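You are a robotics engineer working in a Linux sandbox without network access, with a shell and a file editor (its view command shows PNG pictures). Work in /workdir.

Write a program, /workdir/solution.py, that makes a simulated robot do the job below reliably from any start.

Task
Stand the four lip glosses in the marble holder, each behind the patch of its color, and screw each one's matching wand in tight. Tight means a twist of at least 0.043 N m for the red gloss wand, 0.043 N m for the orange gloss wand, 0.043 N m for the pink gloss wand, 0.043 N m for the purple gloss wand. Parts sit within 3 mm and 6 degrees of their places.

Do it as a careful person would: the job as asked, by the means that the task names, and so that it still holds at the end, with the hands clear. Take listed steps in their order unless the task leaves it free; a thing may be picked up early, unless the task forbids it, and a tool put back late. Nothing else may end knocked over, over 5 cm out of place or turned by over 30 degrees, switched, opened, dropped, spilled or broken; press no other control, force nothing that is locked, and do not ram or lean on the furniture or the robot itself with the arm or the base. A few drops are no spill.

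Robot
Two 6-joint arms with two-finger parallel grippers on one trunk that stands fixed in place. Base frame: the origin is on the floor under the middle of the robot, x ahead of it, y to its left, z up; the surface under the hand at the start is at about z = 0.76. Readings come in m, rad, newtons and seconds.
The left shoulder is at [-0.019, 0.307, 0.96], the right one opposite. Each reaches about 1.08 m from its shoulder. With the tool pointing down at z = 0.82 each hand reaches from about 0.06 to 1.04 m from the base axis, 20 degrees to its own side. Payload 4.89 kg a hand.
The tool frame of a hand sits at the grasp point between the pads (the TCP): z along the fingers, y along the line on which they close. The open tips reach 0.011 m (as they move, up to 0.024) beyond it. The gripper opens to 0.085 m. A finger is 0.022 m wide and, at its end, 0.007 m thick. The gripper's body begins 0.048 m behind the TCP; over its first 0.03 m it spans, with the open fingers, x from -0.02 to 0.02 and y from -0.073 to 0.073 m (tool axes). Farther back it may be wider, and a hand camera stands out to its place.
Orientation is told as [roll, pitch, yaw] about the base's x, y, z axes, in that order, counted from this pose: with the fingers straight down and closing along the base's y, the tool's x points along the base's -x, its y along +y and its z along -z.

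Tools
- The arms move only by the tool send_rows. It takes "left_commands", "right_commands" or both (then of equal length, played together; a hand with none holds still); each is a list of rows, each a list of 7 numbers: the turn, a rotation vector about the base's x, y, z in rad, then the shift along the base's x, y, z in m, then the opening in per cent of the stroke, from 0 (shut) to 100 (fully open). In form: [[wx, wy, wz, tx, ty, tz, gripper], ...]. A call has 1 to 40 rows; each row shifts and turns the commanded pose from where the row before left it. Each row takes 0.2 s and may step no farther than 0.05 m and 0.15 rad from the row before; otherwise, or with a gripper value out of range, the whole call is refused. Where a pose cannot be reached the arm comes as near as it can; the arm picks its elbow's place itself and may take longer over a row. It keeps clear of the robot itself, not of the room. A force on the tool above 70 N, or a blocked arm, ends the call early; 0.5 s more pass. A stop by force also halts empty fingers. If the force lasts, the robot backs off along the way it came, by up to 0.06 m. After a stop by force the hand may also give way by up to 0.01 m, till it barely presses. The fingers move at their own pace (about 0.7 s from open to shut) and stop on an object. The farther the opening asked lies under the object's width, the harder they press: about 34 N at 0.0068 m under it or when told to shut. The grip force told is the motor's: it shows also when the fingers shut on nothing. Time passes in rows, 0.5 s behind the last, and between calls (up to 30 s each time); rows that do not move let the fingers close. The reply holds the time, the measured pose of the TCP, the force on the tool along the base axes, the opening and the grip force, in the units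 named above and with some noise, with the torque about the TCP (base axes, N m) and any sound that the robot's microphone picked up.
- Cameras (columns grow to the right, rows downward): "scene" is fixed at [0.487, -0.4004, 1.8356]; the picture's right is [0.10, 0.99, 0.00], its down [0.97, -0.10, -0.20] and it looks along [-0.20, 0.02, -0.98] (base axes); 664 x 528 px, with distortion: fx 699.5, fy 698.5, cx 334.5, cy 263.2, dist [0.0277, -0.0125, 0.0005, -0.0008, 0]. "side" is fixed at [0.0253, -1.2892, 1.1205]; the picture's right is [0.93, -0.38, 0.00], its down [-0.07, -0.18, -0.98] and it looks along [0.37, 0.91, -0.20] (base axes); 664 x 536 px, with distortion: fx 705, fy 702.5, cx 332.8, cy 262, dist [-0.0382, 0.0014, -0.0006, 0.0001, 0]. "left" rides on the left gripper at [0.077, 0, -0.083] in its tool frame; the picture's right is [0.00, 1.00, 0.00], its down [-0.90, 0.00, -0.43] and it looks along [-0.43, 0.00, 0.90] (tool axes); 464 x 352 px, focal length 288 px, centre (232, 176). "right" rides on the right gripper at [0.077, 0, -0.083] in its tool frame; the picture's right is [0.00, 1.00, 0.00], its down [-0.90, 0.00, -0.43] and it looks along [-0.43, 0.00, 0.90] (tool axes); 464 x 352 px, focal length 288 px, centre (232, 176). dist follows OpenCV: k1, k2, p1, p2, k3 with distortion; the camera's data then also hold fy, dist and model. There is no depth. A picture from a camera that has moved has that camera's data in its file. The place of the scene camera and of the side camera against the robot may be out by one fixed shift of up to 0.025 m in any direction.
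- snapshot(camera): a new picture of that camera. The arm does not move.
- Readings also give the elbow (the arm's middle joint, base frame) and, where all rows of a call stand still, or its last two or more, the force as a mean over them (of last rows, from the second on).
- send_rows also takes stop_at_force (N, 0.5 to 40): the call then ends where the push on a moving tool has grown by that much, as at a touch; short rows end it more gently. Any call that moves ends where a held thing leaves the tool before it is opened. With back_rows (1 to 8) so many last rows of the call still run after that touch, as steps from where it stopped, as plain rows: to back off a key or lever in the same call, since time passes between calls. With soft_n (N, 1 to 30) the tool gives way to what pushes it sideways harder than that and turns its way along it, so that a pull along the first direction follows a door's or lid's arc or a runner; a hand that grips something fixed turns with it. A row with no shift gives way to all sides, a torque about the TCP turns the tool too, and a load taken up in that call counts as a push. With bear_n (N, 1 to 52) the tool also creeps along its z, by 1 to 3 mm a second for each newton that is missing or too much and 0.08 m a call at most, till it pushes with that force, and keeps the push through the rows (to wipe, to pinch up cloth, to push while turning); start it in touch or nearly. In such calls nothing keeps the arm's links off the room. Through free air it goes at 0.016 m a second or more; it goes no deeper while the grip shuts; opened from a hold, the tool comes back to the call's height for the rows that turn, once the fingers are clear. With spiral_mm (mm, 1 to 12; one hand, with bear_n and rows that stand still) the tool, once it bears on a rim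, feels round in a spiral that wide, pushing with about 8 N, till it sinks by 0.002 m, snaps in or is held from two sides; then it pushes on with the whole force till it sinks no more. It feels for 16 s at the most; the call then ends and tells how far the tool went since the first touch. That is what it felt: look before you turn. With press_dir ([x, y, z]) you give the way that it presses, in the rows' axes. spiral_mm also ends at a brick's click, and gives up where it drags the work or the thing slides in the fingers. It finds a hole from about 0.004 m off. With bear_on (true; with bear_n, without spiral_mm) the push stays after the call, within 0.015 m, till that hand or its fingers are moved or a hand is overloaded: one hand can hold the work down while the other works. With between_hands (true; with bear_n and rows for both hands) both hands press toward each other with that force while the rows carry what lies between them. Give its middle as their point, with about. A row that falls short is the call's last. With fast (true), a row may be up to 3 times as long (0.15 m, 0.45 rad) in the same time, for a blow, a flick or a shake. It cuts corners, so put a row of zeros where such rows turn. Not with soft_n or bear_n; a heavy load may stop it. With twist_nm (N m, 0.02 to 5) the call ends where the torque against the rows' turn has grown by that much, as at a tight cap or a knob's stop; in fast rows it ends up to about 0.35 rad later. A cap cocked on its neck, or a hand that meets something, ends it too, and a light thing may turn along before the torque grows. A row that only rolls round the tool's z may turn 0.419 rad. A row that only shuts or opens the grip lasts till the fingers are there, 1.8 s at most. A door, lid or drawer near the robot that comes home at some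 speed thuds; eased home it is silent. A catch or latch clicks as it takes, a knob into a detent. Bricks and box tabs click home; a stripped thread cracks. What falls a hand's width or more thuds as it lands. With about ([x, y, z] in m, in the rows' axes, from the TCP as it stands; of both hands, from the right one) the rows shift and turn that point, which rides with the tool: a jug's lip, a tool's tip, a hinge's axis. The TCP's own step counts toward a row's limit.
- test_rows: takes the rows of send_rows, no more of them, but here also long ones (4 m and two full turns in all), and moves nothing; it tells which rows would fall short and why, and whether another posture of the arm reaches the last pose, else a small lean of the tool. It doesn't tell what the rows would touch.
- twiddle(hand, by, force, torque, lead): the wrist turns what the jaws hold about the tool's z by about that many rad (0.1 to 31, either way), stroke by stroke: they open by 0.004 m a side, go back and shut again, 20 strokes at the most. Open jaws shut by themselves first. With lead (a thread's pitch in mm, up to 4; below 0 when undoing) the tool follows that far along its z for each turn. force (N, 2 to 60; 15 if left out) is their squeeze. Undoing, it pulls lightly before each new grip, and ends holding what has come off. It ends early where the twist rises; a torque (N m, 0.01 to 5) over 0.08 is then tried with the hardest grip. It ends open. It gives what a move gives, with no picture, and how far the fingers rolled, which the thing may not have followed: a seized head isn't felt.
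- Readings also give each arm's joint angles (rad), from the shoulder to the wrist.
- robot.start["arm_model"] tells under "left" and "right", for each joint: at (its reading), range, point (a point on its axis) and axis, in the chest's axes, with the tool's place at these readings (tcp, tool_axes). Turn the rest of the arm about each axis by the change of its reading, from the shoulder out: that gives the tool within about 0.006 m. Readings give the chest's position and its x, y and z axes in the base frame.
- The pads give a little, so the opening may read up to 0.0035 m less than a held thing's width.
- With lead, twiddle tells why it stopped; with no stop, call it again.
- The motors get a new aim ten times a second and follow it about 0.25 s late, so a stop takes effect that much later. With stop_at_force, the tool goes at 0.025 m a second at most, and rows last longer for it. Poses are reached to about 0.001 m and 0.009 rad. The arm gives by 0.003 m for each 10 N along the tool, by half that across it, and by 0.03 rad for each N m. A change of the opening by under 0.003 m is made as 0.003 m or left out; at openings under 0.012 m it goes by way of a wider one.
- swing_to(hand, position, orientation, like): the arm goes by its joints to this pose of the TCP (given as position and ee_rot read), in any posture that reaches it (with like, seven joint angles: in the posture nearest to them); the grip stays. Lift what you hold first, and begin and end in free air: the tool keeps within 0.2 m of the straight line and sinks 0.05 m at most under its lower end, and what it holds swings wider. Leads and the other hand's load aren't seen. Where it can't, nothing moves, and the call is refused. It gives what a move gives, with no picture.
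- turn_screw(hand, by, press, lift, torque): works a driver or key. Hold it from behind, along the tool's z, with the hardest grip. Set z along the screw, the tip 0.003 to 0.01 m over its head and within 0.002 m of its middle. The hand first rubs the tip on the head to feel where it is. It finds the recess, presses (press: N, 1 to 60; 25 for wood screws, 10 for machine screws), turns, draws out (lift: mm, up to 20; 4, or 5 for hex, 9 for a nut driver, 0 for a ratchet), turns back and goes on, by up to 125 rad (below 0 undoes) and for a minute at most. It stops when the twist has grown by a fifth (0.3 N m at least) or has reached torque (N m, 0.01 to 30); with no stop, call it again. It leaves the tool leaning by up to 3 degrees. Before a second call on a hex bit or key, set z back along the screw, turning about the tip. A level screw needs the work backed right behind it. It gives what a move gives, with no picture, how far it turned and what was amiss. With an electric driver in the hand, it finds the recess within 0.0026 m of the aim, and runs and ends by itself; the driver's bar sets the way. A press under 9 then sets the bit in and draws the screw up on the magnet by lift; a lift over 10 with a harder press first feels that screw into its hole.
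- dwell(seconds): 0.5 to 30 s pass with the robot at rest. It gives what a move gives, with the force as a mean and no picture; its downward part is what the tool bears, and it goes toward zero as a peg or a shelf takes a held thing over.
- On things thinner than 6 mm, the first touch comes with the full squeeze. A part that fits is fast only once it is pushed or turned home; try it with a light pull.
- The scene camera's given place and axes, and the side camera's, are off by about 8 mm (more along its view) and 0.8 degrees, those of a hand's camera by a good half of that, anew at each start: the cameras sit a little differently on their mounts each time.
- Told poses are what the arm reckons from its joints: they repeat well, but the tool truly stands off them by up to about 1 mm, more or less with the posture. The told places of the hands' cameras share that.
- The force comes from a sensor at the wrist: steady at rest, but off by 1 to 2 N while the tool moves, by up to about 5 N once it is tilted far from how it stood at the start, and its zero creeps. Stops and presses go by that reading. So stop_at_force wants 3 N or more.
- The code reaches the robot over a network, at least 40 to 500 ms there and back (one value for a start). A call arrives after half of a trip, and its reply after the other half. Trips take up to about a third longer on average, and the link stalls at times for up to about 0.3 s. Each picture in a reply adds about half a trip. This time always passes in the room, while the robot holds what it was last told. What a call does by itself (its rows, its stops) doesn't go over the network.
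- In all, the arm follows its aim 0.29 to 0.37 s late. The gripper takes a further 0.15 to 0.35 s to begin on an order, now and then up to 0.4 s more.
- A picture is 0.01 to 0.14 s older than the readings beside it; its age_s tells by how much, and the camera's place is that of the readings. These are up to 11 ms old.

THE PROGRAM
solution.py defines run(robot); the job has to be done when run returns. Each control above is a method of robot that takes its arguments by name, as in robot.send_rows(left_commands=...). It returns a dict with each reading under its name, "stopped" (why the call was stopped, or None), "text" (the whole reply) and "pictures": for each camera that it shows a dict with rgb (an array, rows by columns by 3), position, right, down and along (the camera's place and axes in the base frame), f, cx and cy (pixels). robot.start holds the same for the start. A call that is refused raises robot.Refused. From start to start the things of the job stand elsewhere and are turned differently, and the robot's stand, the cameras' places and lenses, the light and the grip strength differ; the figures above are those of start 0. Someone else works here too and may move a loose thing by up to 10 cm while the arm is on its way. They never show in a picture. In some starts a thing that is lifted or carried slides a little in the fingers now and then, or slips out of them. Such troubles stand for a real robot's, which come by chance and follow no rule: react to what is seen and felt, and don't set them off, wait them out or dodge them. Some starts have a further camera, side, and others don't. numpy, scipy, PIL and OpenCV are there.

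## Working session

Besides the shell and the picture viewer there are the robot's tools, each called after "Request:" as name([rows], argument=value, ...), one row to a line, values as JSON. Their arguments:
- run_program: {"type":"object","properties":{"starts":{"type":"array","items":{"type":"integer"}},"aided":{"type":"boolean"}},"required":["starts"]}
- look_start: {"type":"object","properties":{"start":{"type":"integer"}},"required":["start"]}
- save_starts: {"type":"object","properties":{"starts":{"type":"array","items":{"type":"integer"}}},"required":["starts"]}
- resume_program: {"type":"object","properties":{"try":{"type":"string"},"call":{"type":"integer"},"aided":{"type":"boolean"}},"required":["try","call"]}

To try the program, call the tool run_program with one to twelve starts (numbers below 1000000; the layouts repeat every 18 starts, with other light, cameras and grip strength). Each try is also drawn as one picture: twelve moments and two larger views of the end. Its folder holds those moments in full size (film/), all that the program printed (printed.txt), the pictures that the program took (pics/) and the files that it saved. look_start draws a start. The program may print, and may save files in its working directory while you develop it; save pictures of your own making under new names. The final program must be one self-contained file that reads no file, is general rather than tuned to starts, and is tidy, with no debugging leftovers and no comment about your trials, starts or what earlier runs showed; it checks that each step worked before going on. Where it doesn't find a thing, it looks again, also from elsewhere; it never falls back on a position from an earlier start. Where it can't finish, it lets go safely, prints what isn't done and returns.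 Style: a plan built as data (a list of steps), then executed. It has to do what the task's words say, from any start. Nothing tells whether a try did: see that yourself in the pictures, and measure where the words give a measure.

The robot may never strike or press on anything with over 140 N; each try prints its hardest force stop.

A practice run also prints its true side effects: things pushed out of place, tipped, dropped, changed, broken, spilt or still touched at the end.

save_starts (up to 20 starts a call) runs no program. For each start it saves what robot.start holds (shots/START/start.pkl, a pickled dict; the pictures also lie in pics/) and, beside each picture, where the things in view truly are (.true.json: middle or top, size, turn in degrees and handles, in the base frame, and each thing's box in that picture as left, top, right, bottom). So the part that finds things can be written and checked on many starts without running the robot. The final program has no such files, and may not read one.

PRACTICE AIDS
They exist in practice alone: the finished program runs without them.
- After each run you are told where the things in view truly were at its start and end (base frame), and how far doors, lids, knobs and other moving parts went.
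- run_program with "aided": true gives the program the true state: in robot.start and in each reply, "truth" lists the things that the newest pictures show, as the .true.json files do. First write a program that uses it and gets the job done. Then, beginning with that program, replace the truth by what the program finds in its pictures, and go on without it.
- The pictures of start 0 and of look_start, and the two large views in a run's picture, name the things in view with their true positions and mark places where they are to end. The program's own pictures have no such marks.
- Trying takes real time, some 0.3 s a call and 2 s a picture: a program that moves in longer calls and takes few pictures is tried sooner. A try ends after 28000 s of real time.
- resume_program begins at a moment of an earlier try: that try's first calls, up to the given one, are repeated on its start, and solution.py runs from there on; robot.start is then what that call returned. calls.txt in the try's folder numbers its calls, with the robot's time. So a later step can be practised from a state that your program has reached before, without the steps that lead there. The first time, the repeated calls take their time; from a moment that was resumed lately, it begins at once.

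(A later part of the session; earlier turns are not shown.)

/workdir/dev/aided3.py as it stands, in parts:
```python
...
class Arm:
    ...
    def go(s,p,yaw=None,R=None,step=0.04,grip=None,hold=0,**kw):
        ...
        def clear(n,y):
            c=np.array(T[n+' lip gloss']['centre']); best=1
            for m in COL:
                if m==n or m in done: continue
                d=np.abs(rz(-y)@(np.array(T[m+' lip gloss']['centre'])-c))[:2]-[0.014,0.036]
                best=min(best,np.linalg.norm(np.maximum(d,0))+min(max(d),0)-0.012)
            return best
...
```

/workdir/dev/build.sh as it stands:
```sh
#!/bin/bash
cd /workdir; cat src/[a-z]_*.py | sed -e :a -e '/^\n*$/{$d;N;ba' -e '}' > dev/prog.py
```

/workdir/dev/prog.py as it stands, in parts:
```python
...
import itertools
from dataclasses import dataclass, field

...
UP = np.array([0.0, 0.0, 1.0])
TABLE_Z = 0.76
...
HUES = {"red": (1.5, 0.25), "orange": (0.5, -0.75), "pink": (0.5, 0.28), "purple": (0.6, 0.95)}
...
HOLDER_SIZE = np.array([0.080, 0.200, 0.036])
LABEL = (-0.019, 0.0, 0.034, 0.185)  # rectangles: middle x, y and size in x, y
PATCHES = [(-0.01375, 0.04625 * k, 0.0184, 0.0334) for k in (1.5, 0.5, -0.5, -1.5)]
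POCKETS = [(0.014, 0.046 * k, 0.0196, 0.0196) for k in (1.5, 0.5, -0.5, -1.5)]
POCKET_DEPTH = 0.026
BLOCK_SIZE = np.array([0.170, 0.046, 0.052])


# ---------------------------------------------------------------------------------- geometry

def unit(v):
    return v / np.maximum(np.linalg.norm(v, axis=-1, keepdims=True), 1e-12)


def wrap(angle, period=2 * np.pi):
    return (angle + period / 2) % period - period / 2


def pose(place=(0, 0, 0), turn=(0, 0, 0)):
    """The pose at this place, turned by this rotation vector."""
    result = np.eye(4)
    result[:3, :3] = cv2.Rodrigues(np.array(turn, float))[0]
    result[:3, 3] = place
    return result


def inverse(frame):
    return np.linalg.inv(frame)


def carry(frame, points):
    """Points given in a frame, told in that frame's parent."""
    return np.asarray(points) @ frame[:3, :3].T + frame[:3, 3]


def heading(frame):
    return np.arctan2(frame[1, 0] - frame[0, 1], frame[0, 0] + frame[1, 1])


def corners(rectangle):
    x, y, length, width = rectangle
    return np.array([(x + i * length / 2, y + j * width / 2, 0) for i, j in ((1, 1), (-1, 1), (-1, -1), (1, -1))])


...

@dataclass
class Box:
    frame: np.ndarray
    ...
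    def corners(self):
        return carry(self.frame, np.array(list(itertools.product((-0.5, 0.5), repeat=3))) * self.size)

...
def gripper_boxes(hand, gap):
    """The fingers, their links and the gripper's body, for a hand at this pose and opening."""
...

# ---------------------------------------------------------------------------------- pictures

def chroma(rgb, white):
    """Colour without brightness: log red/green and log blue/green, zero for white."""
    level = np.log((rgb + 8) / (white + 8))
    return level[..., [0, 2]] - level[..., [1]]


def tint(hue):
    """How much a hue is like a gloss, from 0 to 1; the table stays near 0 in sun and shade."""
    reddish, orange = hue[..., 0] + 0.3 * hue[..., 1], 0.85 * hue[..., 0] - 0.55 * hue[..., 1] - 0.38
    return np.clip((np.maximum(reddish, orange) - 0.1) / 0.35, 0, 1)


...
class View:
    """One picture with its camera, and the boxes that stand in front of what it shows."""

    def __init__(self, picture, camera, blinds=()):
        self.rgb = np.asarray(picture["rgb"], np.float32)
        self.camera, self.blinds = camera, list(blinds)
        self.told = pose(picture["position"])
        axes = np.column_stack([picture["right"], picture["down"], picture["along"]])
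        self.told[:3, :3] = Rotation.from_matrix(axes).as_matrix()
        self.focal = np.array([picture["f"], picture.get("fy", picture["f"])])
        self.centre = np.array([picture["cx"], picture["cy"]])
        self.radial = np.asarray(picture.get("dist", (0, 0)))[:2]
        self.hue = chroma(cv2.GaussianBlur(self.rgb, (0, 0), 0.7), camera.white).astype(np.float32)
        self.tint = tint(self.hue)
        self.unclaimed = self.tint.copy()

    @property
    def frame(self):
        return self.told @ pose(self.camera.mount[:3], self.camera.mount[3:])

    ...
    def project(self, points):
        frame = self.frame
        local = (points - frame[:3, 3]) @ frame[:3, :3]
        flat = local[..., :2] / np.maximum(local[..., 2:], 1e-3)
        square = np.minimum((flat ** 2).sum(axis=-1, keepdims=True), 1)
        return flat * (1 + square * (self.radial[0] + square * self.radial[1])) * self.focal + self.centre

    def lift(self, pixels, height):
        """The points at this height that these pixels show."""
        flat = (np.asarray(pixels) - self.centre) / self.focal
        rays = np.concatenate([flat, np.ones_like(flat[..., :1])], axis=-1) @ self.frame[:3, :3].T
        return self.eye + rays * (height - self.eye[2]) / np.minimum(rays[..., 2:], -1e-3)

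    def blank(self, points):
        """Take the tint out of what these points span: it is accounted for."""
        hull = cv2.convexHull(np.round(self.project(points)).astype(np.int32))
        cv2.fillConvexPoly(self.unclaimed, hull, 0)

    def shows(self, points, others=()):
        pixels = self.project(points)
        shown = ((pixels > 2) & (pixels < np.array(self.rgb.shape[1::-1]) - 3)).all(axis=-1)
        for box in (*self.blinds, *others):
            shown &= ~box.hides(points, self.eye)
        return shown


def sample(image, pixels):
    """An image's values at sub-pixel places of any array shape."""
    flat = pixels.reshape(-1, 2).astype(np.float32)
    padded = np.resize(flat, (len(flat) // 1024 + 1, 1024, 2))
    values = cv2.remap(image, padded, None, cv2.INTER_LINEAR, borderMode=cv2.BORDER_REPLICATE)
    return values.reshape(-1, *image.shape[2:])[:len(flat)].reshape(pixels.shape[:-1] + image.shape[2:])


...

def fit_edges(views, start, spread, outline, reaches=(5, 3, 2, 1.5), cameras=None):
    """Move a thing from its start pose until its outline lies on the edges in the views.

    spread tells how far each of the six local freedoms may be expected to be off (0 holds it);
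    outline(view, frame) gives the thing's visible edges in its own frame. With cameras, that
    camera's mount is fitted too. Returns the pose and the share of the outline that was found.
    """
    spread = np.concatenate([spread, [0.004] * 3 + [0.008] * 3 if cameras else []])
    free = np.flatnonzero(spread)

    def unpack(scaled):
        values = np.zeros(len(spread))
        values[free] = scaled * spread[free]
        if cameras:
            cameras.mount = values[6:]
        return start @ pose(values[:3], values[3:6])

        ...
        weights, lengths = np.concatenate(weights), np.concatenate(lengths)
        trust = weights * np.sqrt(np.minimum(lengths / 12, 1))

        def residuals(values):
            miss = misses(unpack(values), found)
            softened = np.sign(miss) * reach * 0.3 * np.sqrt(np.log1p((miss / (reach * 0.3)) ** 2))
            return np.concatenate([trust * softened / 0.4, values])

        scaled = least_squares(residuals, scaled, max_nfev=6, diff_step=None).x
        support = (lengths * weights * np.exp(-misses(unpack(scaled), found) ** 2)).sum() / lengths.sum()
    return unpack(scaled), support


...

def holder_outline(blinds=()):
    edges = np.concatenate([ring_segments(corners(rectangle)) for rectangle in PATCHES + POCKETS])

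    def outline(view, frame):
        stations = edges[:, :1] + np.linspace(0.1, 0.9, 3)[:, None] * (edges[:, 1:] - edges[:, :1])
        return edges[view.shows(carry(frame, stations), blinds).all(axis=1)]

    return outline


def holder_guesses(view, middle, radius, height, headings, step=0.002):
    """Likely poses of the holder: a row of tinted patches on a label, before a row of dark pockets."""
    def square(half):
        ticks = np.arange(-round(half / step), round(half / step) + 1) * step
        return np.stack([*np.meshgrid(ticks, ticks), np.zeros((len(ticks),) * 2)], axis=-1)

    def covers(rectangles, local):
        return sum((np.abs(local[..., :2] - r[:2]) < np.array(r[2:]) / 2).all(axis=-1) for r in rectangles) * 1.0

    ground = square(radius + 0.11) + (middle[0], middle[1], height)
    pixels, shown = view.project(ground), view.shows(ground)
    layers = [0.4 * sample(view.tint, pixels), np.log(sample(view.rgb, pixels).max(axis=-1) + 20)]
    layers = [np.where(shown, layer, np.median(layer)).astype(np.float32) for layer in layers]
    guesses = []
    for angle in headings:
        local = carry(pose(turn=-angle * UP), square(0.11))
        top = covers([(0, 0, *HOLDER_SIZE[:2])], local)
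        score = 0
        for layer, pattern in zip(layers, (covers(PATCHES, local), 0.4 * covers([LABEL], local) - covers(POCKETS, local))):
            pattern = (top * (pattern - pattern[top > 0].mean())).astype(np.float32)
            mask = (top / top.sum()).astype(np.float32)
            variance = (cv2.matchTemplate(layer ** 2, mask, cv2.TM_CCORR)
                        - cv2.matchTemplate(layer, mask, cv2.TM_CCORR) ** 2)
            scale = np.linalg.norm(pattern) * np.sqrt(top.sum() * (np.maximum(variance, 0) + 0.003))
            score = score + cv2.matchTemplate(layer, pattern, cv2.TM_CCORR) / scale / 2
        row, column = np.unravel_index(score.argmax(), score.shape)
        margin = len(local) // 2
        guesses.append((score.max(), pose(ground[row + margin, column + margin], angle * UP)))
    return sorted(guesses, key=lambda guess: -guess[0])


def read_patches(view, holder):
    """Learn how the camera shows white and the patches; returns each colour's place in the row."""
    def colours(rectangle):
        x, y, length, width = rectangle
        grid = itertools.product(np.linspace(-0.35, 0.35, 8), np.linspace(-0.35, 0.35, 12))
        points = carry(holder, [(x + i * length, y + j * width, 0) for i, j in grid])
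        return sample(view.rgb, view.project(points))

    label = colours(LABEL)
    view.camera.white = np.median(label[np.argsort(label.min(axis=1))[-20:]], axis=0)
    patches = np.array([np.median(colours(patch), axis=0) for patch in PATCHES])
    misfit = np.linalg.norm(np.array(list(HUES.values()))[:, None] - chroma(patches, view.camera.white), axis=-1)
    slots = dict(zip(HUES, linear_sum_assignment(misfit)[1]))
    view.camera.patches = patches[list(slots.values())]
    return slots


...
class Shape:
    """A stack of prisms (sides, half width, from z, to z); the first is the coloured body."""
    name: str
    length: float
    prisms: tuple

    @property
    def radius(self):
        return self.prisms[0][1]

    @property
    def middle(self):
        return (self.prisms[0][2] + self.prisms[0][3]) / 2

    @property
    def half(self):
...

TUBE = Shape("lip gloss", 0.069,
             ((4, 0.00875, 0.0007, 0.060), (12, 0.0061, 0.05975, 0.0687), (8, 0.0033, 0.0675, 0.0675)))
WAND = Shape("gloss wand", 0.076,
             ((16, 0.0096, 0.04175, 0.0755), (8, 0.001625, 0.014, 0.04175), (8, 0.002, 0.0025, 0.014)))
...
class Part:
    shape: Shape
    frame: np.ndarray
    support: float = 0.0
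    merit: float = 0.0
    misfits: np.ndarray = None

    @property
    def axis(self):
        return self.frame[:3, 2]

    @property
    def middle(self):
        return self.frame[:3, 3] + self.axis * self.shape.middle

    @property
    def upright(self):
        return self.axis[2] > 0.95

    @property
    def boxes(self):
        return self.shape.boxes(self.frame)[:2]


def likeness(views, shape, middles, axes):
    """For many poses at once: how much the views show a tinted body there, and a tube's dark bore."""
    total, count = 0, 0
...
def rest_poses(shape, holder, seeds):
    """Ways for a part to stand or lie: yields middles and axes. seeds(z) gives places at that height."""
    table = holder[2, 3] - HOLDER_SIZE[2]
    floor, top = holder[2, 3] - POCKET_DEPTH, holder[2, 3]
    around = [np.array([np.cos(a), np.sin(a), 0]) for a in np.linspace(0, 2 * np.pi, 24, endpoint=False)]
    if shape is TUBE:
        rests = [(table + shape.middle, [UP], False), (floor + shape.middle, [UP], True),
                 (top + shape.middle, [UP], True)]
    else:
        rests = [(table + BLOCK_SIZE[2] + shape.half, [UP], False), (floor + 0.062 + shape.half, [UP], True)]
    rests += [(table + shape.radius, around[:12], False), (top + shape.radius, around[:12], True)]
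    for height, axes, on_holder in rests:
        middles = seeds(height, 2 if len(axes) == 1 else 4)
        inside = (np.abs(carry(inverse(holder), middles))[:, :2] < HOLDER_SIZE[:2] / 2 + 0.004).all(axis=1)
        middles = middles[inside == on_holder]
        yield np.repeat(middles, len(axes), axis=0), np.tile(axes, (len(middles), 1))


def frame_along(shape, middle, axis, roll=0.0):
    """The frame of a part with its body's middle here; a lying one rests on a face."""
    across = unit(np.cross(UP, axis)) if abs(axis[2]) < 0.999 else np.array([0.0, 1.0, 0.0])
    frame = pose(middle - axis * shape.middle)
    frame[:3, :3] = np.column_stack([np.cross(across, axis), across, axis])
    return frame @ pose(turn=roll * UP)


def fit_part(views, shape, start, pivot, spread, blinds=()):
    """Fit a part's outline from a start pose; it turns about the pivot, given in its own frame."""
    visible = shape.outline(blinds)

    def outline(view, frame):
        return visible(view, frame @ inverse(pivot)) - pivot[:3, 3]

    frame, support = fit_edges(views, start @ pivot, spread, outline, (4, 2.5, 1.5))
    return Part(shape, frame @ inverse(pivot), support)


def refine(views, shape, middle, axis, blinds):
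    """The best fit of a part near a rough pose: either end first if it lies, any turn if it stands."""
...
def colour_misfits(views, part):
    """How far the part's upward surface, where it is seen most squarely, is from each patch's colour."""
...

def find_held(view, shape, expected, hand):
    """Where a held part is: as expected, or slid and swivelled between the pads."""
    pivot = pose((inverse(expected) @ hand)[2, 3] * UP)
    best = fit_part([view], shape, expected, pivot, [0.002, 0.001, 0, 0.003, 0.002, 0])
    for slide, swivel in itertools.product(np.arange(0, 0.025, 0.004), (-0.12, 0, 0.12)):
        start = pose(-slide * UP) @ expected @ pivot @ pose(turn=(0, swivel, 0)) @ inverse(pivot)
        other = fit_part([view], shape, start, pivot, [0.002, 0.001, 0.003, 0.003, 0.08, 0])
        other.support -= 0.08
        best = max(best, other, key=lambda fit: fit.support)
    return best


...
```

```bash
cd /workdir; python3 - <<'E'
p='src/d_parts.py'; s=open(p).read()
a=s.index('def find_held')
s=s[:a]+'''def find_held(view, held):
    """Where a held part is in the hand's frame: as expected, or slid or swivelled between the pads."""
    shape, expected = held.shape, view.hand @ held.frame
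    pivot = pose(inverse(held.frame)[2, 3] * UP)

    def fit(slide, swivel, spread, doubt):
        start = expected @ pivot @ pose(turn=(0, swivel, 0)) @ inverse(pivot) @ pose(-slide * UP)
        part = fit_part([view], shape, start, pivot, spread)
        part.merit = part.support - doubt
        return part

    fits = [fit(0, 0, [0.001, 0.001, 0, 0.002, 0.006, 0], 0)]
    fits += [fit(slide, 0, [0.0002, 0.0005, 0.002, 0.002, 0.002, 0], 0.04) for slide in np.arange(0.001, 0.024, 0.003)]
    if max(part.support for part in fits) < max(0.85 * held.support, 0.55):
        fits += [fit(slide, swivel, [0.001, 0.001, 0.002, 0.002, 0.05, 0], 0.08)
                 for slide in np.arange(0, 0.02, 0.004) for swivel in np.arange(-0.3, 0.31, 0.075)]
    best = max(fits, key=lambda part: part.merit)
    return replace(held, frame=inverse(view.hand) @ best.frame, support=best.support)


def find_parts(views, holder, middle, radius, known=()):
    """The tubes and wands, other than the known ones, that the views show within the radius of a point."""
    def seeds(height, step):
        places = []
        for view in views:
            tinted = cv2.dilate(view.unclaimed, np.ones((7, 7)))[::step, ::step] > 0.25
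            points = view.lift(np.argwhere(tinted)[:, ::-1] * step, height)
            places.append(points[apart(points, middle) < radius + 0.02])
        places = np.concatenate(places)
        return places[np.unique(np.round(places / (0.0007 * step)), axis=0, return_index=True)[1]]

    for view in views:
        view.unclaimed = view.tint.copy()
        for points in [carry(holder, corners(patch)) for patch in PATCHES] + [part.boxes[0].corners for part in known]:
            view.blank(points)
    blinds = [holder_box(holder), *(box for part in known for box in part.boxes)]
    rough = []
    for shape in (TUBE, WAND):
        for middles, axes in rest_poses(shape, holder, seeds):
            scores = likeness(views, shape, middles, axes) if len(middles) else np.zeros(1)
            while scores.max() > 0.3:
                best = scores.argmax()
                distances = np.linalg.norm(middles - middles[best], axis=1)
                weights = np.maximum(scores - 0.8 * scores[best], 0) * (distances < 0.005) * (axes @ axes[best] > 0.99)
                rough.append((scores[best], shape, weights @ middles / weights.sum(), axes[best]))
                scores[distances < 0.018] = 0
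    rough.sort(key=lambda guess: -guess[0])
    fits = [refine(views, shape, place, axis, blinds) for _, shape, place, axis in rough[:40]]
    parts = []
    while fits:
        for part in fits:
            part.merit = part.support + 0.5 * likeness(views, part.shape, part.middle[None], part.axis[None])[0]
        part = max(fits, key=lambda fit: fit.merit)
        if part.merit < 0.6:
            break
        part.misfits = colour_misfits(views, part)
        parts.append(part)
        fits = [fit for fit in fits if not fit.overlaps(part)]
        for view in views:
            view.blank(part.boxes[0].corners)
    return [part for part in parts if apart(part.middle, middle) < radius and not any(map(part.overlaps, known))]
'''
s=s.replace('''    misfits: np.ndarray = None

''','''    misfits: np.ndarray = None
    checked: bool = False

''')
s=s.replace('''        return self.shape.boxes(self.frame)[:2]
''','''        return self.shape.boxes(self.frame)[:2]

    def overlaps(self, other):
        return np.linalg.norm(self.middle - other.middle) < 0.016
''')
s=s.replace('''    length: float
    prisms: tuple
''','''    length: float
    grip_height: float
    turns: int  # in how many turns about its axis it may be gripped or put down
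    prisms: tuple
''')
s=s.replace('"lip gloss", 0.069,','"lip gloss", 0.069, 0.060, 4,').replace('"gloss wand", 0.076,','"gloss wand", 0.076, 0.071, 24,')
s=s.replace("(floor + 0.062 + shape.half, [UP], True)","(floor + WAND_RESTING + shape.middle, [UP], True)")
s=s.replace("rests = [(table + BLOCK_SIZE[2] + shape.half, [UP], False), (floor + WAND_RESTING + shape.middle, [UP], True)]","rests = [(table + BLOCK_SIZE[2] + shape.half, [UP], False),\n                 (floor + WAND_RESTING + shape.middle, [UP], True)]")
open(p,'w').write(s)

p='src/a_head.py'; s=open(p).read()
s=s.replace("from dataclasses import dataclass, field","from dataclasses import dataclass, field, replace\nfrom functools import partial")
s=s.replace('''BLOCK_SIZE = np.array([0.170, 0.046, 0.052])
''','''BLOCK_SIZE = np.array([0.170, 0.046, 0.052])
WAND_RESTING, WAND_HOME = 0.023, 0.018  # a wand's tip above its tube's foot, before and after screwing

TRAVEL_HEIGHT = 0.125  # above the table; the job's tallest things stay under it
FULL_OPENING = 0.085
FINGERTIP = 0.0235  # beyond the grasp point, when nearly shut
HAND_CAMERA = np.array([-0.077, 0.0, 0.083])
CLEAR_SIGHT = np.array([0.28, 0.0, -0.96])  # from a hand's camera, through the middle of what the fingers leave free
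NEEDED_TWIST = 0.043
TIGHT_TWIST = 0.12  # read at the wrist, with room for the sensor's noise
TRIES = 6


class Trouble(Exception):
    """A step did not go as planned; the text tells what was seen or felt."""
''')
s=s.replace('''def inverse(frame):''','''def raised(frame, height):
    return pose(height * UP) @ frame


def apart(a, b):
    """Distance between points as seen from above."""
    return np.linalg.norm(np.subtract(a, b)[..., :2], axis=-1)


def inverse(frame):''')
open(p,'w').write(s)

p='src/b_view.py'; s=open(p).read()
s=s.replace('''    """One picture with its camera, and the boxes that stand in front of what it shows."""

    def __init__(self, picture, camera, blinds=()):
        self.rgb = np.asarray(picture["rgb"], np.float32)
        self.camera, self.blinds = camera, list(blinds)
        self.told = pose(picture["position"])
        axes = np.column_stack([picture["right"], picture["down"], picture["along"]])
        self.told[:3, :3] = Rotation.from_matrix(axes).as_matrix()
''','''    """One picture with its camera and, for a hand's camera, the hand that stands in front of what it shows."""

    def __init__(self, picture, camera, hand=None, gap=0.0):
        self.rgb = np.asarray(picture["rgb"], np.float32)
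        self.camera, self.told, self.hand = camera, camera_pose(picture), hand
        self.blinds = [] if hand is None else gripper_boxes(hand, gap - 0.004)
''')
s=s.replace('''@dataclass
class Camera:''','''def camera_pose(picture):
    axes = np.column_stack([picture["right"], picture["down"], picture["along"]])
    return pose(picture["position"], Rotation.from_matrix(axes).as_rotvec())


@dataclass
class Camera:''')
s=s.replace("def fit_edges(views, start, spread, outline, reaches=(5, 3, 2, 1.5), cameras=None):","def fit_edges(views, start, spread, outline, reaches, camera=None):")
s=s.replace("With cameras, that\n    camera's mount","With a camera, its\n    mount").replace("if cameras","if camera").replace("cameras.mount","camera.mount").replace(", diff_step=None","")
open(p,'w').write(s)

p='src/c_holder.py'; s=open(p).read()
s=s.replace('''def holder_outline(''','''def holder_box(holder):
    return Box(raised(holder, -HOLDER_SIZE[2] / 2), HOLDER_SIZE - 0.001)


def holder_outline(''')
s=s.replace('def holder_guesses(view, middle, radius, height, headings, step=0.002):\n    """Likely poses of the holder: a row of tinted patches on a label, before a row of dark pockets."""',
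 'def guess_holder(view, middle, radius, headings, step=0.002):\n    """The holder\'s likeliest pose near a point, with a score: tinted patches on a label, then dark pockets."""')
s=s.replace("square(radius + 0.11) + (middle[0], middle[1], height)","square(radius + 0.11) + middle")
s=s.replace('''        score = 0
        for layer, pattern in zip(layers, (covers(PATCHES, local), 0.4 * covers([LABEL], local) - covers(POCKETS, local))):
''','''        patterns = covers(PATCHES, local), 0.4 * covers([LABEL], local) - covers(POCKETS, local)
        score = 0
        for layer, pattern in zip(layers, patterns):
''')
s=s.replace("return sorted(guesses, key=lambda guess: -guess[0])","return max(guesses, key=lambda guess: guess[0])")
a=s.index('def read_patches')
s=s[:a]+'''def label_colours(view, holder, rectangle):
    x, y, length, width = rectangle
    grid = itertools.product(np.linspace(-0.35, 0.35, 8), np.linspace(-0.35, 0.35, 12))
    return sample(view.rgb, view.project(carry(holder, [(x + i * length, y + j * width, 0) for i, j in grid])))


def read_patches(view, holder):
    """Learn how the camera shows white and the patches; returns each colour's place in the row."""
    label = label_colours(view, holder, LABEL)
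    view.camera.white = np.median(label[np.argsort(label.min(axis=1))[-20:]], axis=0)
    patches = np.array([np.median(label_colours(view, holder, patch), axis=0) for patch in PATCHES])
    misfit = np.linalg.norm(np.array(list(HUES.values()))[:, None] - chroma(patches, view.camera.white), axis=-1)
    slots = dict(zip(HUES, linear_sum_assignment(misfit)[1]))
    view.camera.patches = patches[list(slots.values())]
    return slots


def patches_agree(view, holder, slots, blinds):
    """Whether most patches in view have their colours, so that the fit is not one pocket along."""
    votes = 0
    for index, slot in enumerate(slots.values()):
        if view.shows(carry(holder, (*PATCHES[slot][:2], 0)), blinds):
            seen = np.median(label_colours(view, holder, PATCHES[slot]), axis=0)
            votes += 1 if np.linalg.norm(chroma(view.camera.patches, seen), axis=1).argmin() == index else -1
    return votes >= 0
'''
open(p,'w').write(s)
E
cat > src/e_arm.py <<'E'
# ---------------------------------------------------------------------------------- the arms

def hand_spheres(gap):
    """Spheres (x, y, z, radius) that fill the fingers, the gripper's body and its camera."""
    finger = [(0.0075, 0.0035, 0.0035 - FINGERTIP, 0.0035), (0.0, 0.0035, 0.0035 - FINGERTIP, 0.0035),
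              (0.0075, 0.0035, -0.012, 0.0035), (0.005, 0.0065, -0.003, 0.0065),
              (0.003, 0.010, 0.008, 0.010), (0.0, 0.018, 0.030, 0.018)]
    spheres = [(i * x, j * (gap / 2 + y), z, r) for x, y, z, r in finger for i in (-1, 1) for j in (-1, 1)]
    spheres += [(0, y, 0.070, 0.023) for y in (-0.05, -0.025, 0, 0.025, 0.05)]
    spheres += [(0, 0, z, 0.045) for z in (0.12, 0.16, 0.20)]
    return np.array(spheres + [(*HAND_CAMERA, 0.026), (-0.05, 0, 0.10, 0.025)])


class Arm:
    """One arm with its gripper and camera. held is the part in the fingers, told in the hand's frame."""
    REACH, OFFSET, WRIST, TOOL = 0.808, 0.134, 0.100, 0.242

    def __init__(self, robot, name):
        self.robot, self.name, self.side = robot, name, 1 if name == "right" else -1
        self.root = np.add(robot.start["chest position"], robot.start["arm_model"][name]["point"][0])
        self.camera, self.held, self.opening = Camera(), None, FULL_OPENING
        self.note(robot.start)
        self.behind_camera = inverse(camera_pose(robot.start["pictures"][name])) @ self.hand

    def note(self, reply):
        """Take in a reply; returns why its call was stopped, if it was."""
        turn = Rotation.from_euler("xyz", reply[f"{self.name}_ee_rot"]).as_rotvec()
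        self.hand = pose(reply[f"{self.name}_position"], turn)
        self.gap, self.twist = reply[f"{self.name}_finger_gap"], reply[f"{self.name}_wrist_torque"][2]
        if self.held and (self.gap < 0.014 or "left the tool" in (reply["stopped"] or "")):
            name, self.held = self.held.shape.name, None
            raise Trouble(f"the {name} slipped out of the fingers")
        return reply["stopped"]

    def look(self):
        picture = self.robot.snapshot(camera=self.name)["pictures"][self.name]
        self.hand = camera_pose(picture) @ self.behind_camera
        return View(picture, self.camera, self.hand, self.gap)

    def posture(self, hand):
        """The middles of the wrist's three joints, and the headings of the arm and of its last joint."""
        outer = carry(hand, self.TOOL * UP)
        ray = outer - self.root
        azimuth = np.arctan2(ray[1], ray[0]) - self.side * np.arcsin(min(self.OFFSET / np.hypot(*ray[:2]), 1))
        normal = np.array([-np.sin(azimuth), np.cos(azimuth), 0])
        link = unit(np.cross(normal, hand[:3, 2]))
        inner = outer - self.WRIST * link
        last = -np.arctan2(link @ hand[:3, 1], link @ hand[:3, 0])
        return np.array([outer, inner, inner - self.side * self.OFFSET * normal]), azimuth, last

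    def reaches(self, hand):
        wrist, azimuth, last = self.posture(hand)
        ahead = (wrist[2] - self.root) @ (np.cos(azimuth), np.sin(azimuth), 0)
        return ahead > 0.1 and 0.2 < np.linalg.norm(wrist[2] - self.root) < self.REACH and abs(last) < 2.7

    def spheres(self, hand, gap):
        """Middles and radii of spheres that fill the hand and wrist at this pose."""
        own = hand_spheres(gap)
        return np.vstack([carry(hand, own[:, :3]), self.posture(hand)[0]]), np.append(own[:, 3], [0.06] * 3)

    def lowest(self, hand):
        """The height of the lowest point of the hand, the wrist and what is held."""
        middles, radii = self.spheres(hand, self.opening)
        load = [carry(hand, box.corners)[:, 2].min() for box in self.held.shape.boxes(self.held.frame)] if self.held else []
        return min([(middles[:, 2] - radii).min(), *load])

    def above(self, hand, floor):
        return raised(hand, max(floor - self.lowest(hand), 0))

    def between(self, start, goal, step):
        """Poses from start to goal in a straight line, turning the way round that the last joint allows."""
        ends = []
        for hand in (start, goal):
            _, azimuth, last = self.posture(hand)
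            yaw = azimuth + last + wrap(heading(hand) - azimuth - last)
            tilt = Rotation.from_matrix((hand @ pose(turn=-yaw * UP))[:3, :3]).as_rotvec()
            ends.append([*hand[:3, 3], *tilt, yaw])
        change = np.subtract(ends[1], ends[0])
        count = max(np.linalg.norm(change[:3]) / step, (np.linalg.norm(change[3:6]) + abs(change[6])) / (3.2 * step))
        return [pose(values[:3], values[3:6]) @ pose(turn=values[6] * UP)
                for values in np.linspace(*ends, int(count) + 2)]

    def send(self, steps, **options):
        """Play steps (turn and shift) with the present opening; returns why they were stopped, if they were."""
        rows = [[*map(float, step), float(100 * self.opening / FULL_OPENING)] for step in steps]
        return self.note(self.robot.send_rows(**{f"{self.name}_commands": rows}, **options))

    def steps(self, goals, step):
        path = [self.hand]
        for goal in goals:
            path += self.between(path[-1], goal, step)[1:]
        return [[*Rotation.from_matrix(b[:3, :3] @ a[:3, :3].T).as_rotvec(), *(b - a)[:3, 3]]
                for a, b in zip(path, path[1:])]

    def move(self, *goals):
        """Go through these poses in free air."""
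        steps = self.steps(goals, 0.045) + [np.zeros(6)]
        for first in range(0, len(steps), 40):
            if stopped := self.send(steps[first:first + 40]):
                raise Trouble(f"the {self.name} arm was stopped: {stopped}")
        if np.linalg.norm((self.hand - goals[-1])[:3, 3]) > 0.006:
            raise Trouble(f"the {self.name} arm fell short of its goal")

    def feel_to(self, goal, force=4.0):
        """Go slowly toward a pose near by; returns whether a touch ended it."""
        return bool(self.send(self.steps([goal], 0.005)[:40], stop_at_force=force))

    def travel(self, goal, floor):
        """Go to the goal: first up, then across with nothing below the floor's height, then down."""
        line = [self.above(hand, floor) for hand in self.between(self.hand, goal, 0.04)]
        self.move(*line, goal)

    def set_fingers(self, opening):
        self.opening = opening
        self.send(np.zeros((2, 6)))

    def let_go(self, floor):
        """Open a little and rise clear."""
        self.held = None
        self.set_fingers(min(max(self.opening, self.gap + 0.009), FULL_OPENING))
        self.move(self.above(self.hand, floor))

    def park(self, floor):
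        self.travel(pose(self.root + (0.34, -0.1 * self.side, 0.16)), floor)


E
cat > src/f_bench.py <<'E'
# ---------------------------------------------------------------------------------- what is known, and ways to move it

@dataclass
class Stance:
    """A hand at a part: the part's turn about its own axis that it goes by, and the fingers' opening."""
    cost: float
    turn: np.ndarray
    opening: float


@dataclass
class Transfer:
    """A way to take a part and put it down: the arm, the hand's pose in the part's frame, and both stances."""
    cost: float
    arm: Arm
    hold: np.ndarray
    take: Stance
    put: Stance


class Bench:
    """The holder, the wands' block, the loose parts, and the parts that are in their places."""

    def __init__(self):
        self.holder, self.slots, self.block = None, None, None
        self.loose, self.placed = [], {}

    @property
    def table(self):
        return TABLE_Z if self.holder is None else self.holder[2, 3] - HOLDER_SIZE[2]

    def place(self, shape, colour):
        """The frame of a part that stands where it belongs, a wand not yet screwed in."""
        height = WAND_RESTING * (shape is WAND) - POCKET_DEPTH
        return self.holder @ pose((*POCKETS[self.slots[colour]][:2], height))

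    def in_place(self, part, colour):
        offset = part.frame[:3, 3] - self.place(part.shape, colour)[:3, 3]
        return part.upright and apart(offset, 0) < 0.005 and abs(offset[2]) < 0.008

    def placed_parts(self):
        return [Part(shape, self.holder @ frame) for (shape, _), frame in self.placed.items()]

    def settle(self, part, colour):
        """Note that a part is in its place; from now on it goes with the holder."""
        self.placed[part.shape, colour] = inverse(self.holder) @ part.frame
        self.loose = [other for other in self.loose if not other.overlaps(part)]

    def wanted(self, shape):
        return [colour for colour in HUES if (shape, colour) not in self.placed]

    def named(self, shape):
        """The loose part that best stands for each colour that is still wanted."""
        colours, parts = self.wanted(shape), [part for part in self.loose if part.shape is shape]
        cost = [[part.misfits[list(HUES).index(colour)] * (1.0 if part.checked else 0.5) - 2 * part.merit - part.checked
                 for part in parts] for colour in colours]
        pairs = zip(*linear_sum_assignment(np.reshape(cost, (len(colours), len(parts)))))
        return {colours[i]: parts[j] for i, j in pairs}

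    def observe(self, views, middle, radius, close=False):
        """Take in what these views show around a point. A close look settles what is at that point."""
        found = find_parts(views, self.holder, middle, radius, self.placed_parts())
        if close:
            self.loose = [part for part in self.loose if apart(part.middle, middle) > 0.02]
            for part in found:
                part.checked = apart(part.middle, middle) < 0.025
            found = [part for part in found if part.merit > 0.8 and part.support > 0.45]
        for old in self.loose:
            if apart(old.middle, middle) < radius - 0.01 and all(view.shows(old.middle) for view in views):
                old.checked &= any(map(old.overlaps, found))
        for part in found:
            rivals = [old for old in self.loose if old.overlaps(part)]
            if part.checked or not any(old.checked for old in rivals):
                self.loose = [old for old in self.loose if old not in rivals] + [part]
        self.find_block()

    def find_block(self):
        """The block lies under the wands that stand in it, and may reach on to where others stood."""
        wands = np.array([part.middle for part in self.named(WAND).values() if part.upright and part.merit > 0.8
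                          and apart(part.middle, self.holder[:3, 3]) > 0.1]).reshape(-1, 3)
        if len(wands) > 1:
            a, b = max(itertools.combinations(wands, 2), key=lambda ends: apart(*ends))
            frame = pose((*(a + b)[:2] / 2, self.table + BLOCK_SIZE[2] / 2), np.arctan2(*(b - a)[1::-1]) * UP)
            block = Box(frame, BLOCK_SIZE + (max(0.126 - apart(a, b), 0), 0, 0))
            moved = self.block is None or self.block.distance(wands * (1, 1, 0) + self.table * UP).max() > 0.002
            if apart(a, b) < BLOCK_SIZE[0] and (moved or len(wands) == len(HUES)):
                self.block = block

    def parts(self, but=None):
        loose = [part for part in self.loose if part is not but and (part.checked or part.merit > 0.85)]
        return loose + self.placed_parts()

    def blinds(self, but=None):
        """What may hide a part from a camera."""
        others = [part for part in self.parts() if but is None or not part.overlaps(but)]
        return [box for part in others for box in part.boxes]

    def obstacles(self, but=None):
        """What the hand keeps clear of. The space well behind the holder is left to whatever stands there."""
        boxes = [Box(pose((0, 0, self.table - 0.5)), (4, 4, 1)), holder_box(self.holder),
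                 Box(self.holder @ pose((0.7, 0, 0)), (1, 2, 0.68))]
        return boxes + [box for part in self.parts(but) for box in part.boxes] + [self.block] * bool(self.block)

    def stance(self, arm, part, hold, openings, obstacles):
        """The best stance for holding a part at its pose in this way, or None."""
        stances = []
        for angle in np.linspace(0, 2 * np.pi, part.shape.turns, endpoint=False):
            turn = pose(turn=angle * UP)
            hand = part.frame @ turn @ hold
            top = raised(hand, self.table + TRAVEL_HEIGHT + 0.065 - hand[2, 3])
            if abs(hand[2, 1]) > 0.1 or hand[2, 2] < 0.5 or not (arm.reaches(hand) and arm.reaches(top)):
                continue
            for rank, opening in enumerate(openings):
                middles, radii = arm.spheres(hand, opening)
                room = np.array([(box.distance(middles) - radii).min() for box in obstacles])
                if room.min() > 0.001:
                    cost = 40 * np.maximum(0.008 - room, 0).sum() + 0.05 * rank
                    cost += 0.08 * abs(wrap(heading(hand) - heading(self.holder)))
                    stances.append(Stance(cost, turn, opening))
        return min(stances, key=lambda stance: stance.cost, default=None)

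    def transfer(self, arms, part, target):
        """The best way to bring a part to a target pose, or None. The first of the arms is preferred."""
        shape, goal, obstacles = part.shape, Part(part.shape, target), self.obstacles(but=part)
        body = carry(target, np.linspace(0.5, 1, 4)[:, None] * UP * shape.length)
        if any(other.boxes[0].distance(body).min() < shape.radius for other in self.parts(but=part)
               if not (shape is WAND and other.upright and other.shape is TUBE)):
            return None
        best = None
        for cost, hold in sorted(holds(part, goal), key=lambda option: option[0]):
            for rank, arm in enumerate(arms):
                if best and cost + best.take.cost + best.put.cost > best.cost + 0.3:
                    return best
                take = self.stance(arm, part, hold, (0.038, 0.028), obstacles)
                put = take and self.stance(arm, goal, hold, (0.030,), obstacles)
                if put and (best is None or cost + 0.08 * rank + take.cost + put.cost < best.cost):
                    best = Transfer(cost + 0.08 * rank + take.cost + put.cost, arm, hold, take, put)
        return best

    def free_rests(self, part):
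        """Poses on the open table before the holder where a part could be put down, the roomiest first."""
        obstacles = self.obstacles(but=part)[1:]
        spots = [carry(self.holder, (x, y, 0)) for x in (-0.11, -0.14) for y in np.arange(-0.12, 0.21, 0.04)]
        spots.sort(key=lambda spot: 0.1 * apart(spot, part.middle)
                   - min(0.08, *(box.distance(spot - 0.02 * UP) for box in obstacles)))
        for spot in spots[:2]:
            ground = spot * (1, 1, 0) + self.table * UP
            if part.shape is TUBE:
                yield pose(ground, heading(self.holder) * UP)
            for angle in heading(self.holder) + np.radians((180, 135, 225, 90, 270)):
                axis = np.array([np.cos(angle), np.sin(angle), 0])
                yield frame_along(part.shape, ground + part.shape.radius * UP, axis)


def holds(part, goal):
    """Poses of a hand in a part's frame, each with a cost. It leans between how the part rests and is to rest."""
    shape = part.shape
    if part.upright:
        leans = np.arange(-0.75, 0.76, 0.15)
        return [(abs(lean) + 30 * abs(shift), pose((shift, 0, shape.grip_height), (0, lean, 0)))
                for lean in leans for shift in ((0, -0.006, 0.006) if shape is TUBE else (0,))]
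    options = []
    for lean in (-0.7, -0.85, -1.0, 0.9, 1.0) if goal.upright else (-np.pi / 2, np.pi / 2):
        stand_off = FINGERTIP * abs(np.sin(lean)) + 0.011 * np.cos(lean) + 0.002 - shape.radius
        options.append((0.5 * abs(lean), pose((np.sign(lean) * stand_off, 0, shape.grip_height), (0, lean, 0))))
    return options


E
cat > src/g_job.py <<'E'
# ---------------------------------------------------------------------------------- the steps

class Job:
    """The steps of the plan, and the looking and handling that they are made of."""

    def __init__(self, robot):
        self.robot, self.bench = robot, Bench()
        self.arm, self.idle = Arm(robot, "right"), Arm(robot, "left")
        self.unsearched, self.taken_from, self.twists = [], None, {}

    @property
    def floor(self):
        return self.bench.table + TRAVEL_HEIGHT

    def use(self, arm):
        """Work with this arm from now on, with the other one out of the way."""
        if arm is not self.arm:
            self.arm.park(self.floor)
            self.arm, self.idle = arm, self.arm
        if arm.camera.patches is None and not self.calibrate():
            raise Trouble(f"the {arm.name} camera does not show the holder")
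        return arm

    # ------------------------------------------------------------------ looking

    def look_at(self, target, distance, yaw=0.0, pitch=0.0, roll=0.0):
        """A view of a point from about this distance; the hand is turned this much from facing the holder's row."""
        arm, obstacles = self.arm, self.bench.obstacles()
        outward = unit((target - arm.root) * (1, 1, 0))
        options = itertools.product(np.arange(-0.3, 0.91, 0.1), np.arange(-3, 3.1, 0.5))
        for lean, turn in sorted(options, key=lambda option: 5 * abs(option[0]) + abs(option[1])):
            aimed = (pose(target, lean * np.cross(outward, UP)) @ pose(turn=(heading(self.bench.holder) + yaw + turn) * UP)
                     @ pose(turn=(roll, pitch, 0)))
            hand = aimed @ pose(-distance * CLEAR_SIGHT - HAND_CAMERA)
            sight = aimed[:3, :3] @ CLEAR_SIGHT
            hand[:3, 3] += sight / sight[2] * max(self.floor - arm.lowest(hand), 0)
            middles, radii = arm.spheres(hand, FULL_OPENING)
            if sight[2] < -0.5 and arm.reaches(hand) and all((box.distance(middles) > radii).all() for box in obstacles):
                if not arm.held:
                    arm.opening = FULL_OPENING
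                arm.travel(hand, self.floor)
                return arm.look()
        raise Trouble("no pose of the arm gives a view of the place")

    def holder_clues(self):
        """Rough poses of the holder: from the scene camera, with the arms moved aside, then from a hand."""
        headings, middle = np.radians(np.arange(0, 360, 7.5)), np.array([0.65, -0.2, TABLE_Z + HOLDER_SIZE[2]])
        for aside in (None, (0.25, -0.3, 0.2), (0.25, 0.2, 0.2)):
            if aside:
                self.arm.travel(pose(self.arm.root + np.multiply(aside, (1, self.arm.side, 1))), self.floor)
            picture = self.robot.snapshot(camera="scene")["pictures"]["scene"]
            yield guess_holder(View(picture, Camera()), middle, 0.5, headings, 0.003)
        for offset in ((0.35, 0.3), (0.35, -0.05), (0.5, 0.3), (0.5, -0.05)):
            self.arm.travel(pose(self.arm.root + (offset[0], offset[1] * self.arm.side, 0.22)), self.floor)
            yield guess_holder(self.arm.look(), middle, 0.5, headings, 0.003)

    def find_holder(self):
        self.idle.park(self.floor)
        for score, guess in self.holder_clues():
            if score > 0.62:
                self.bench.holder = guess
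                if self.calibrate():
                    return
        raise Trouble("no picture shows the holder")

    def sight_holder(self, camera=None):
        """Find the holder around where it was last seen; returns the view and the pose, or None."""
        last = self.bench.holder
        for yaw, distance in ((0.0, 0.30), (0.8, 0.36), (-0.8, 0.42)):
            view = self.look_at(last[:3, 3], distance, yaw, pitch=0.1)
            score, rough = guess_holder(view, last[:3, 3], 0.14, heading(last) + np.radians(np.arange(-48, 49, 4)))
            holder, support = fit_edges([view], rough, [0.004, 0.004, 0, 0, 0, 0.05], holder_outline(), (4, 2, 1.5))
            if score > 0.45 and support > 0.4:
                self.bench.holder = holder
                return True
        return False

    def calibrate(self):
        """Look at the holder from all round, to learn its pose, how the camera sits and the patches' colours."""
        if not self.sight_holder():
            return False
        bench, camera, views = self.bench, self.arm.camera, []
        for distance, yaw, pitch, roll in ((0.21, 0, 0, 0), (0.25, 0.3, -0.3, 0), (0.25, 1.4, 0, 0),
                                           (0.25, -0.6, 0, 0.3), (0.25, -1.9, 0, 0)):
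            views.append(self.look_at(bench.holder[:3, 3], distance, yaw, pitch, roll))
            start = raised(bench.holder, TABLE_Z - bench.table)
            holder, support = fit_edges(views, start, [0.01, 0.01, 0.002, 0, 0, 0.05],
                                        holder_outline(bench.blinds()), (6, 4, 2, 1.5), camera)
            bench.holder = holder
        if support < 0.7:
            camera.mount = np.zeros(6)
            return False
        bench.slots = read_patches(views[0], holder)
        return True

    def track_holder(self, view):
        """Bring the holder's pose up to date from a near view; returns whether it is about where it was."""
        bench, held = self.bench, self.arm.held
        blinds = bench.blinds() + (held.shape.boxes(view.hand @ held.frame) if held else [])
        holder, support = fit_edges([view], bench.holder, [0.003, 0.003, 0, 0, 0, 0.02],
                                    holder_outline(blinds), (6, 3, 1.5))
        if support > 0.5 and patches_agree(view, holder, bench.slots, blinds):
            bench.holder = holder
            return True
        return False

    def find_holder_again(self):
        print("The holder is not where it was; looking for it.")
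        if not self.sight_holder():
            raise Trouble("the holder is no longer to be seen")

    def refit(self, view, part):
        """A part's pose from one near view, if it is about where it was; else None."""
        spread = [0.002, 0.002, 0, 0, 0, 0.1 * (part.shape is TUBE)] if part.upright else [0, 0.003, 0.003, 0.08, 0, 0]
        held = self.arm.held
        blinds = [holder_box(self.bench.holder), *self.bench.blinds(but=part)]
        blinds += held.shape.boxes(view.hand @ held.frame) if held else []
        fit = fit_part([view], part.shape, part.frame, pose(part.shape.middle * UP), spread, blinds, (6, 3, 1.5))
        if fit.support > 0.45 and apart(fit.middle, part.middle) < 0.006:
            return replace(part, frame=fit.frame, support=fit.support)
        return None

    def search(self, middle):
        views = [self.look_at(middle, 0.35, yaw, pitch) for yaw, pitch in ((0, 0.2), (0.9, -0.05))]
        self.bench.observe(views, middle, 0.22)

    def search_from(self, place):
        """Line up the places to search for what is missing, nearest to this one first."""
        grid = [carry(self.bench.holder, (x, y, 0)) for x in (-0.14, 0.08) for y in (-0.36, -0.18, 0, 0.18, 0.36)]
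        self.unsearched = [np.append(place[:2], self.bench.holder[2, 3])]
        self.unsearched += sorted(grid, key=lambda spot: apart(spot, place))

    def survey(self):
        for side in (0.15, -0.2):
            self.search(carry(self.bench.holder, (-0.04, side, 0)))
        self.search_from(self.bench.holder[:3, 3])

    def inspect(self, part):
        top = part.middle + part.shape.half * UP * part.upright
        try:
            views = [self.look_at(top, 0.175, pitch=pitch) for pitch in (0.28, -0.12)]
        except Trouble:
            self.bench.loose.remove(part)
            raise
        self.bench.observe(views, part.middle, 0.07, close=True)

    def locate(self, shape, colour):
        """The part of this shape and colour, named only after a close look at all of its kind."""
        while True:
            named = self.bench.named(shape)
            unchecked = [part for part in named.values() if not part.checked]
            complete = len(named) == len(self.bench.wanted(shape))
            if unchecked:
                self.inspect(min(unchecked, key=lambda part: apart(part.middle, self.arm.hand[:3, 3])))
            elif not complete and self.unsearched:
                self.search(self.unsearched.pop(0))
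            elif colour in named and (complete or list(HUES)[named[colour].misfits.argmin()] == colour):
                return named[colour]
            else:
                self.search_from(self.bench.holder[:3, 3])
                raise Trouble(f"no picture shows the {colour} {shape.name}")

    # ------------------------------------------------------------------ handling

    def come_down_on(self, part, stance, hold):
        """Bring the open fingers round a part, after a look from just over it; returns the part as seen."""
        arm = self.arm
        arm.opening = stance.opening
        hand = part.frame @ stance.turn @ hold
        height = max(0.045, self.floor - 0.035 - arm.lowest(hand))
        arm.travel(raised(hand, height), self.floor)
        seen = self.refit(arm.look(), part)
        if seen is None:
            part.checked = False
            self.search_from(part.middle)
            raise Trouble(f"the {part.shape.name} is not where it was seen")
        hand = seen.frame @ stance.turn @ hold
        arm.move(raised(hand, height))
        if arm.feel_to(hand, 5.0) or np.linalg.norm((arm.hand - hand)[:3, 3]) > 0.004:
            part.checked = False
            raise Trouble(f"the fingers did not get down round the {part.shape.name}")
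        return seen

    def take(self, part, transfer):
        arm, width = self.use(transfer.arm), 2 * part.shape.radius
        seen = self.come_down_on(part, transfer.take, transfer.hold)
        arm.set_fingers(width - 0.009)
        part.checked = False
        if not width - 0.003 < arm.gap < width + 0.003:
            raise Trouble(f"the fingers shut to {arm.gap * 1000:.0f} mm, not on a {part.shape.name}")
        frame = inverse(arm.hand) @ seen.frame @ transfer.take.turn
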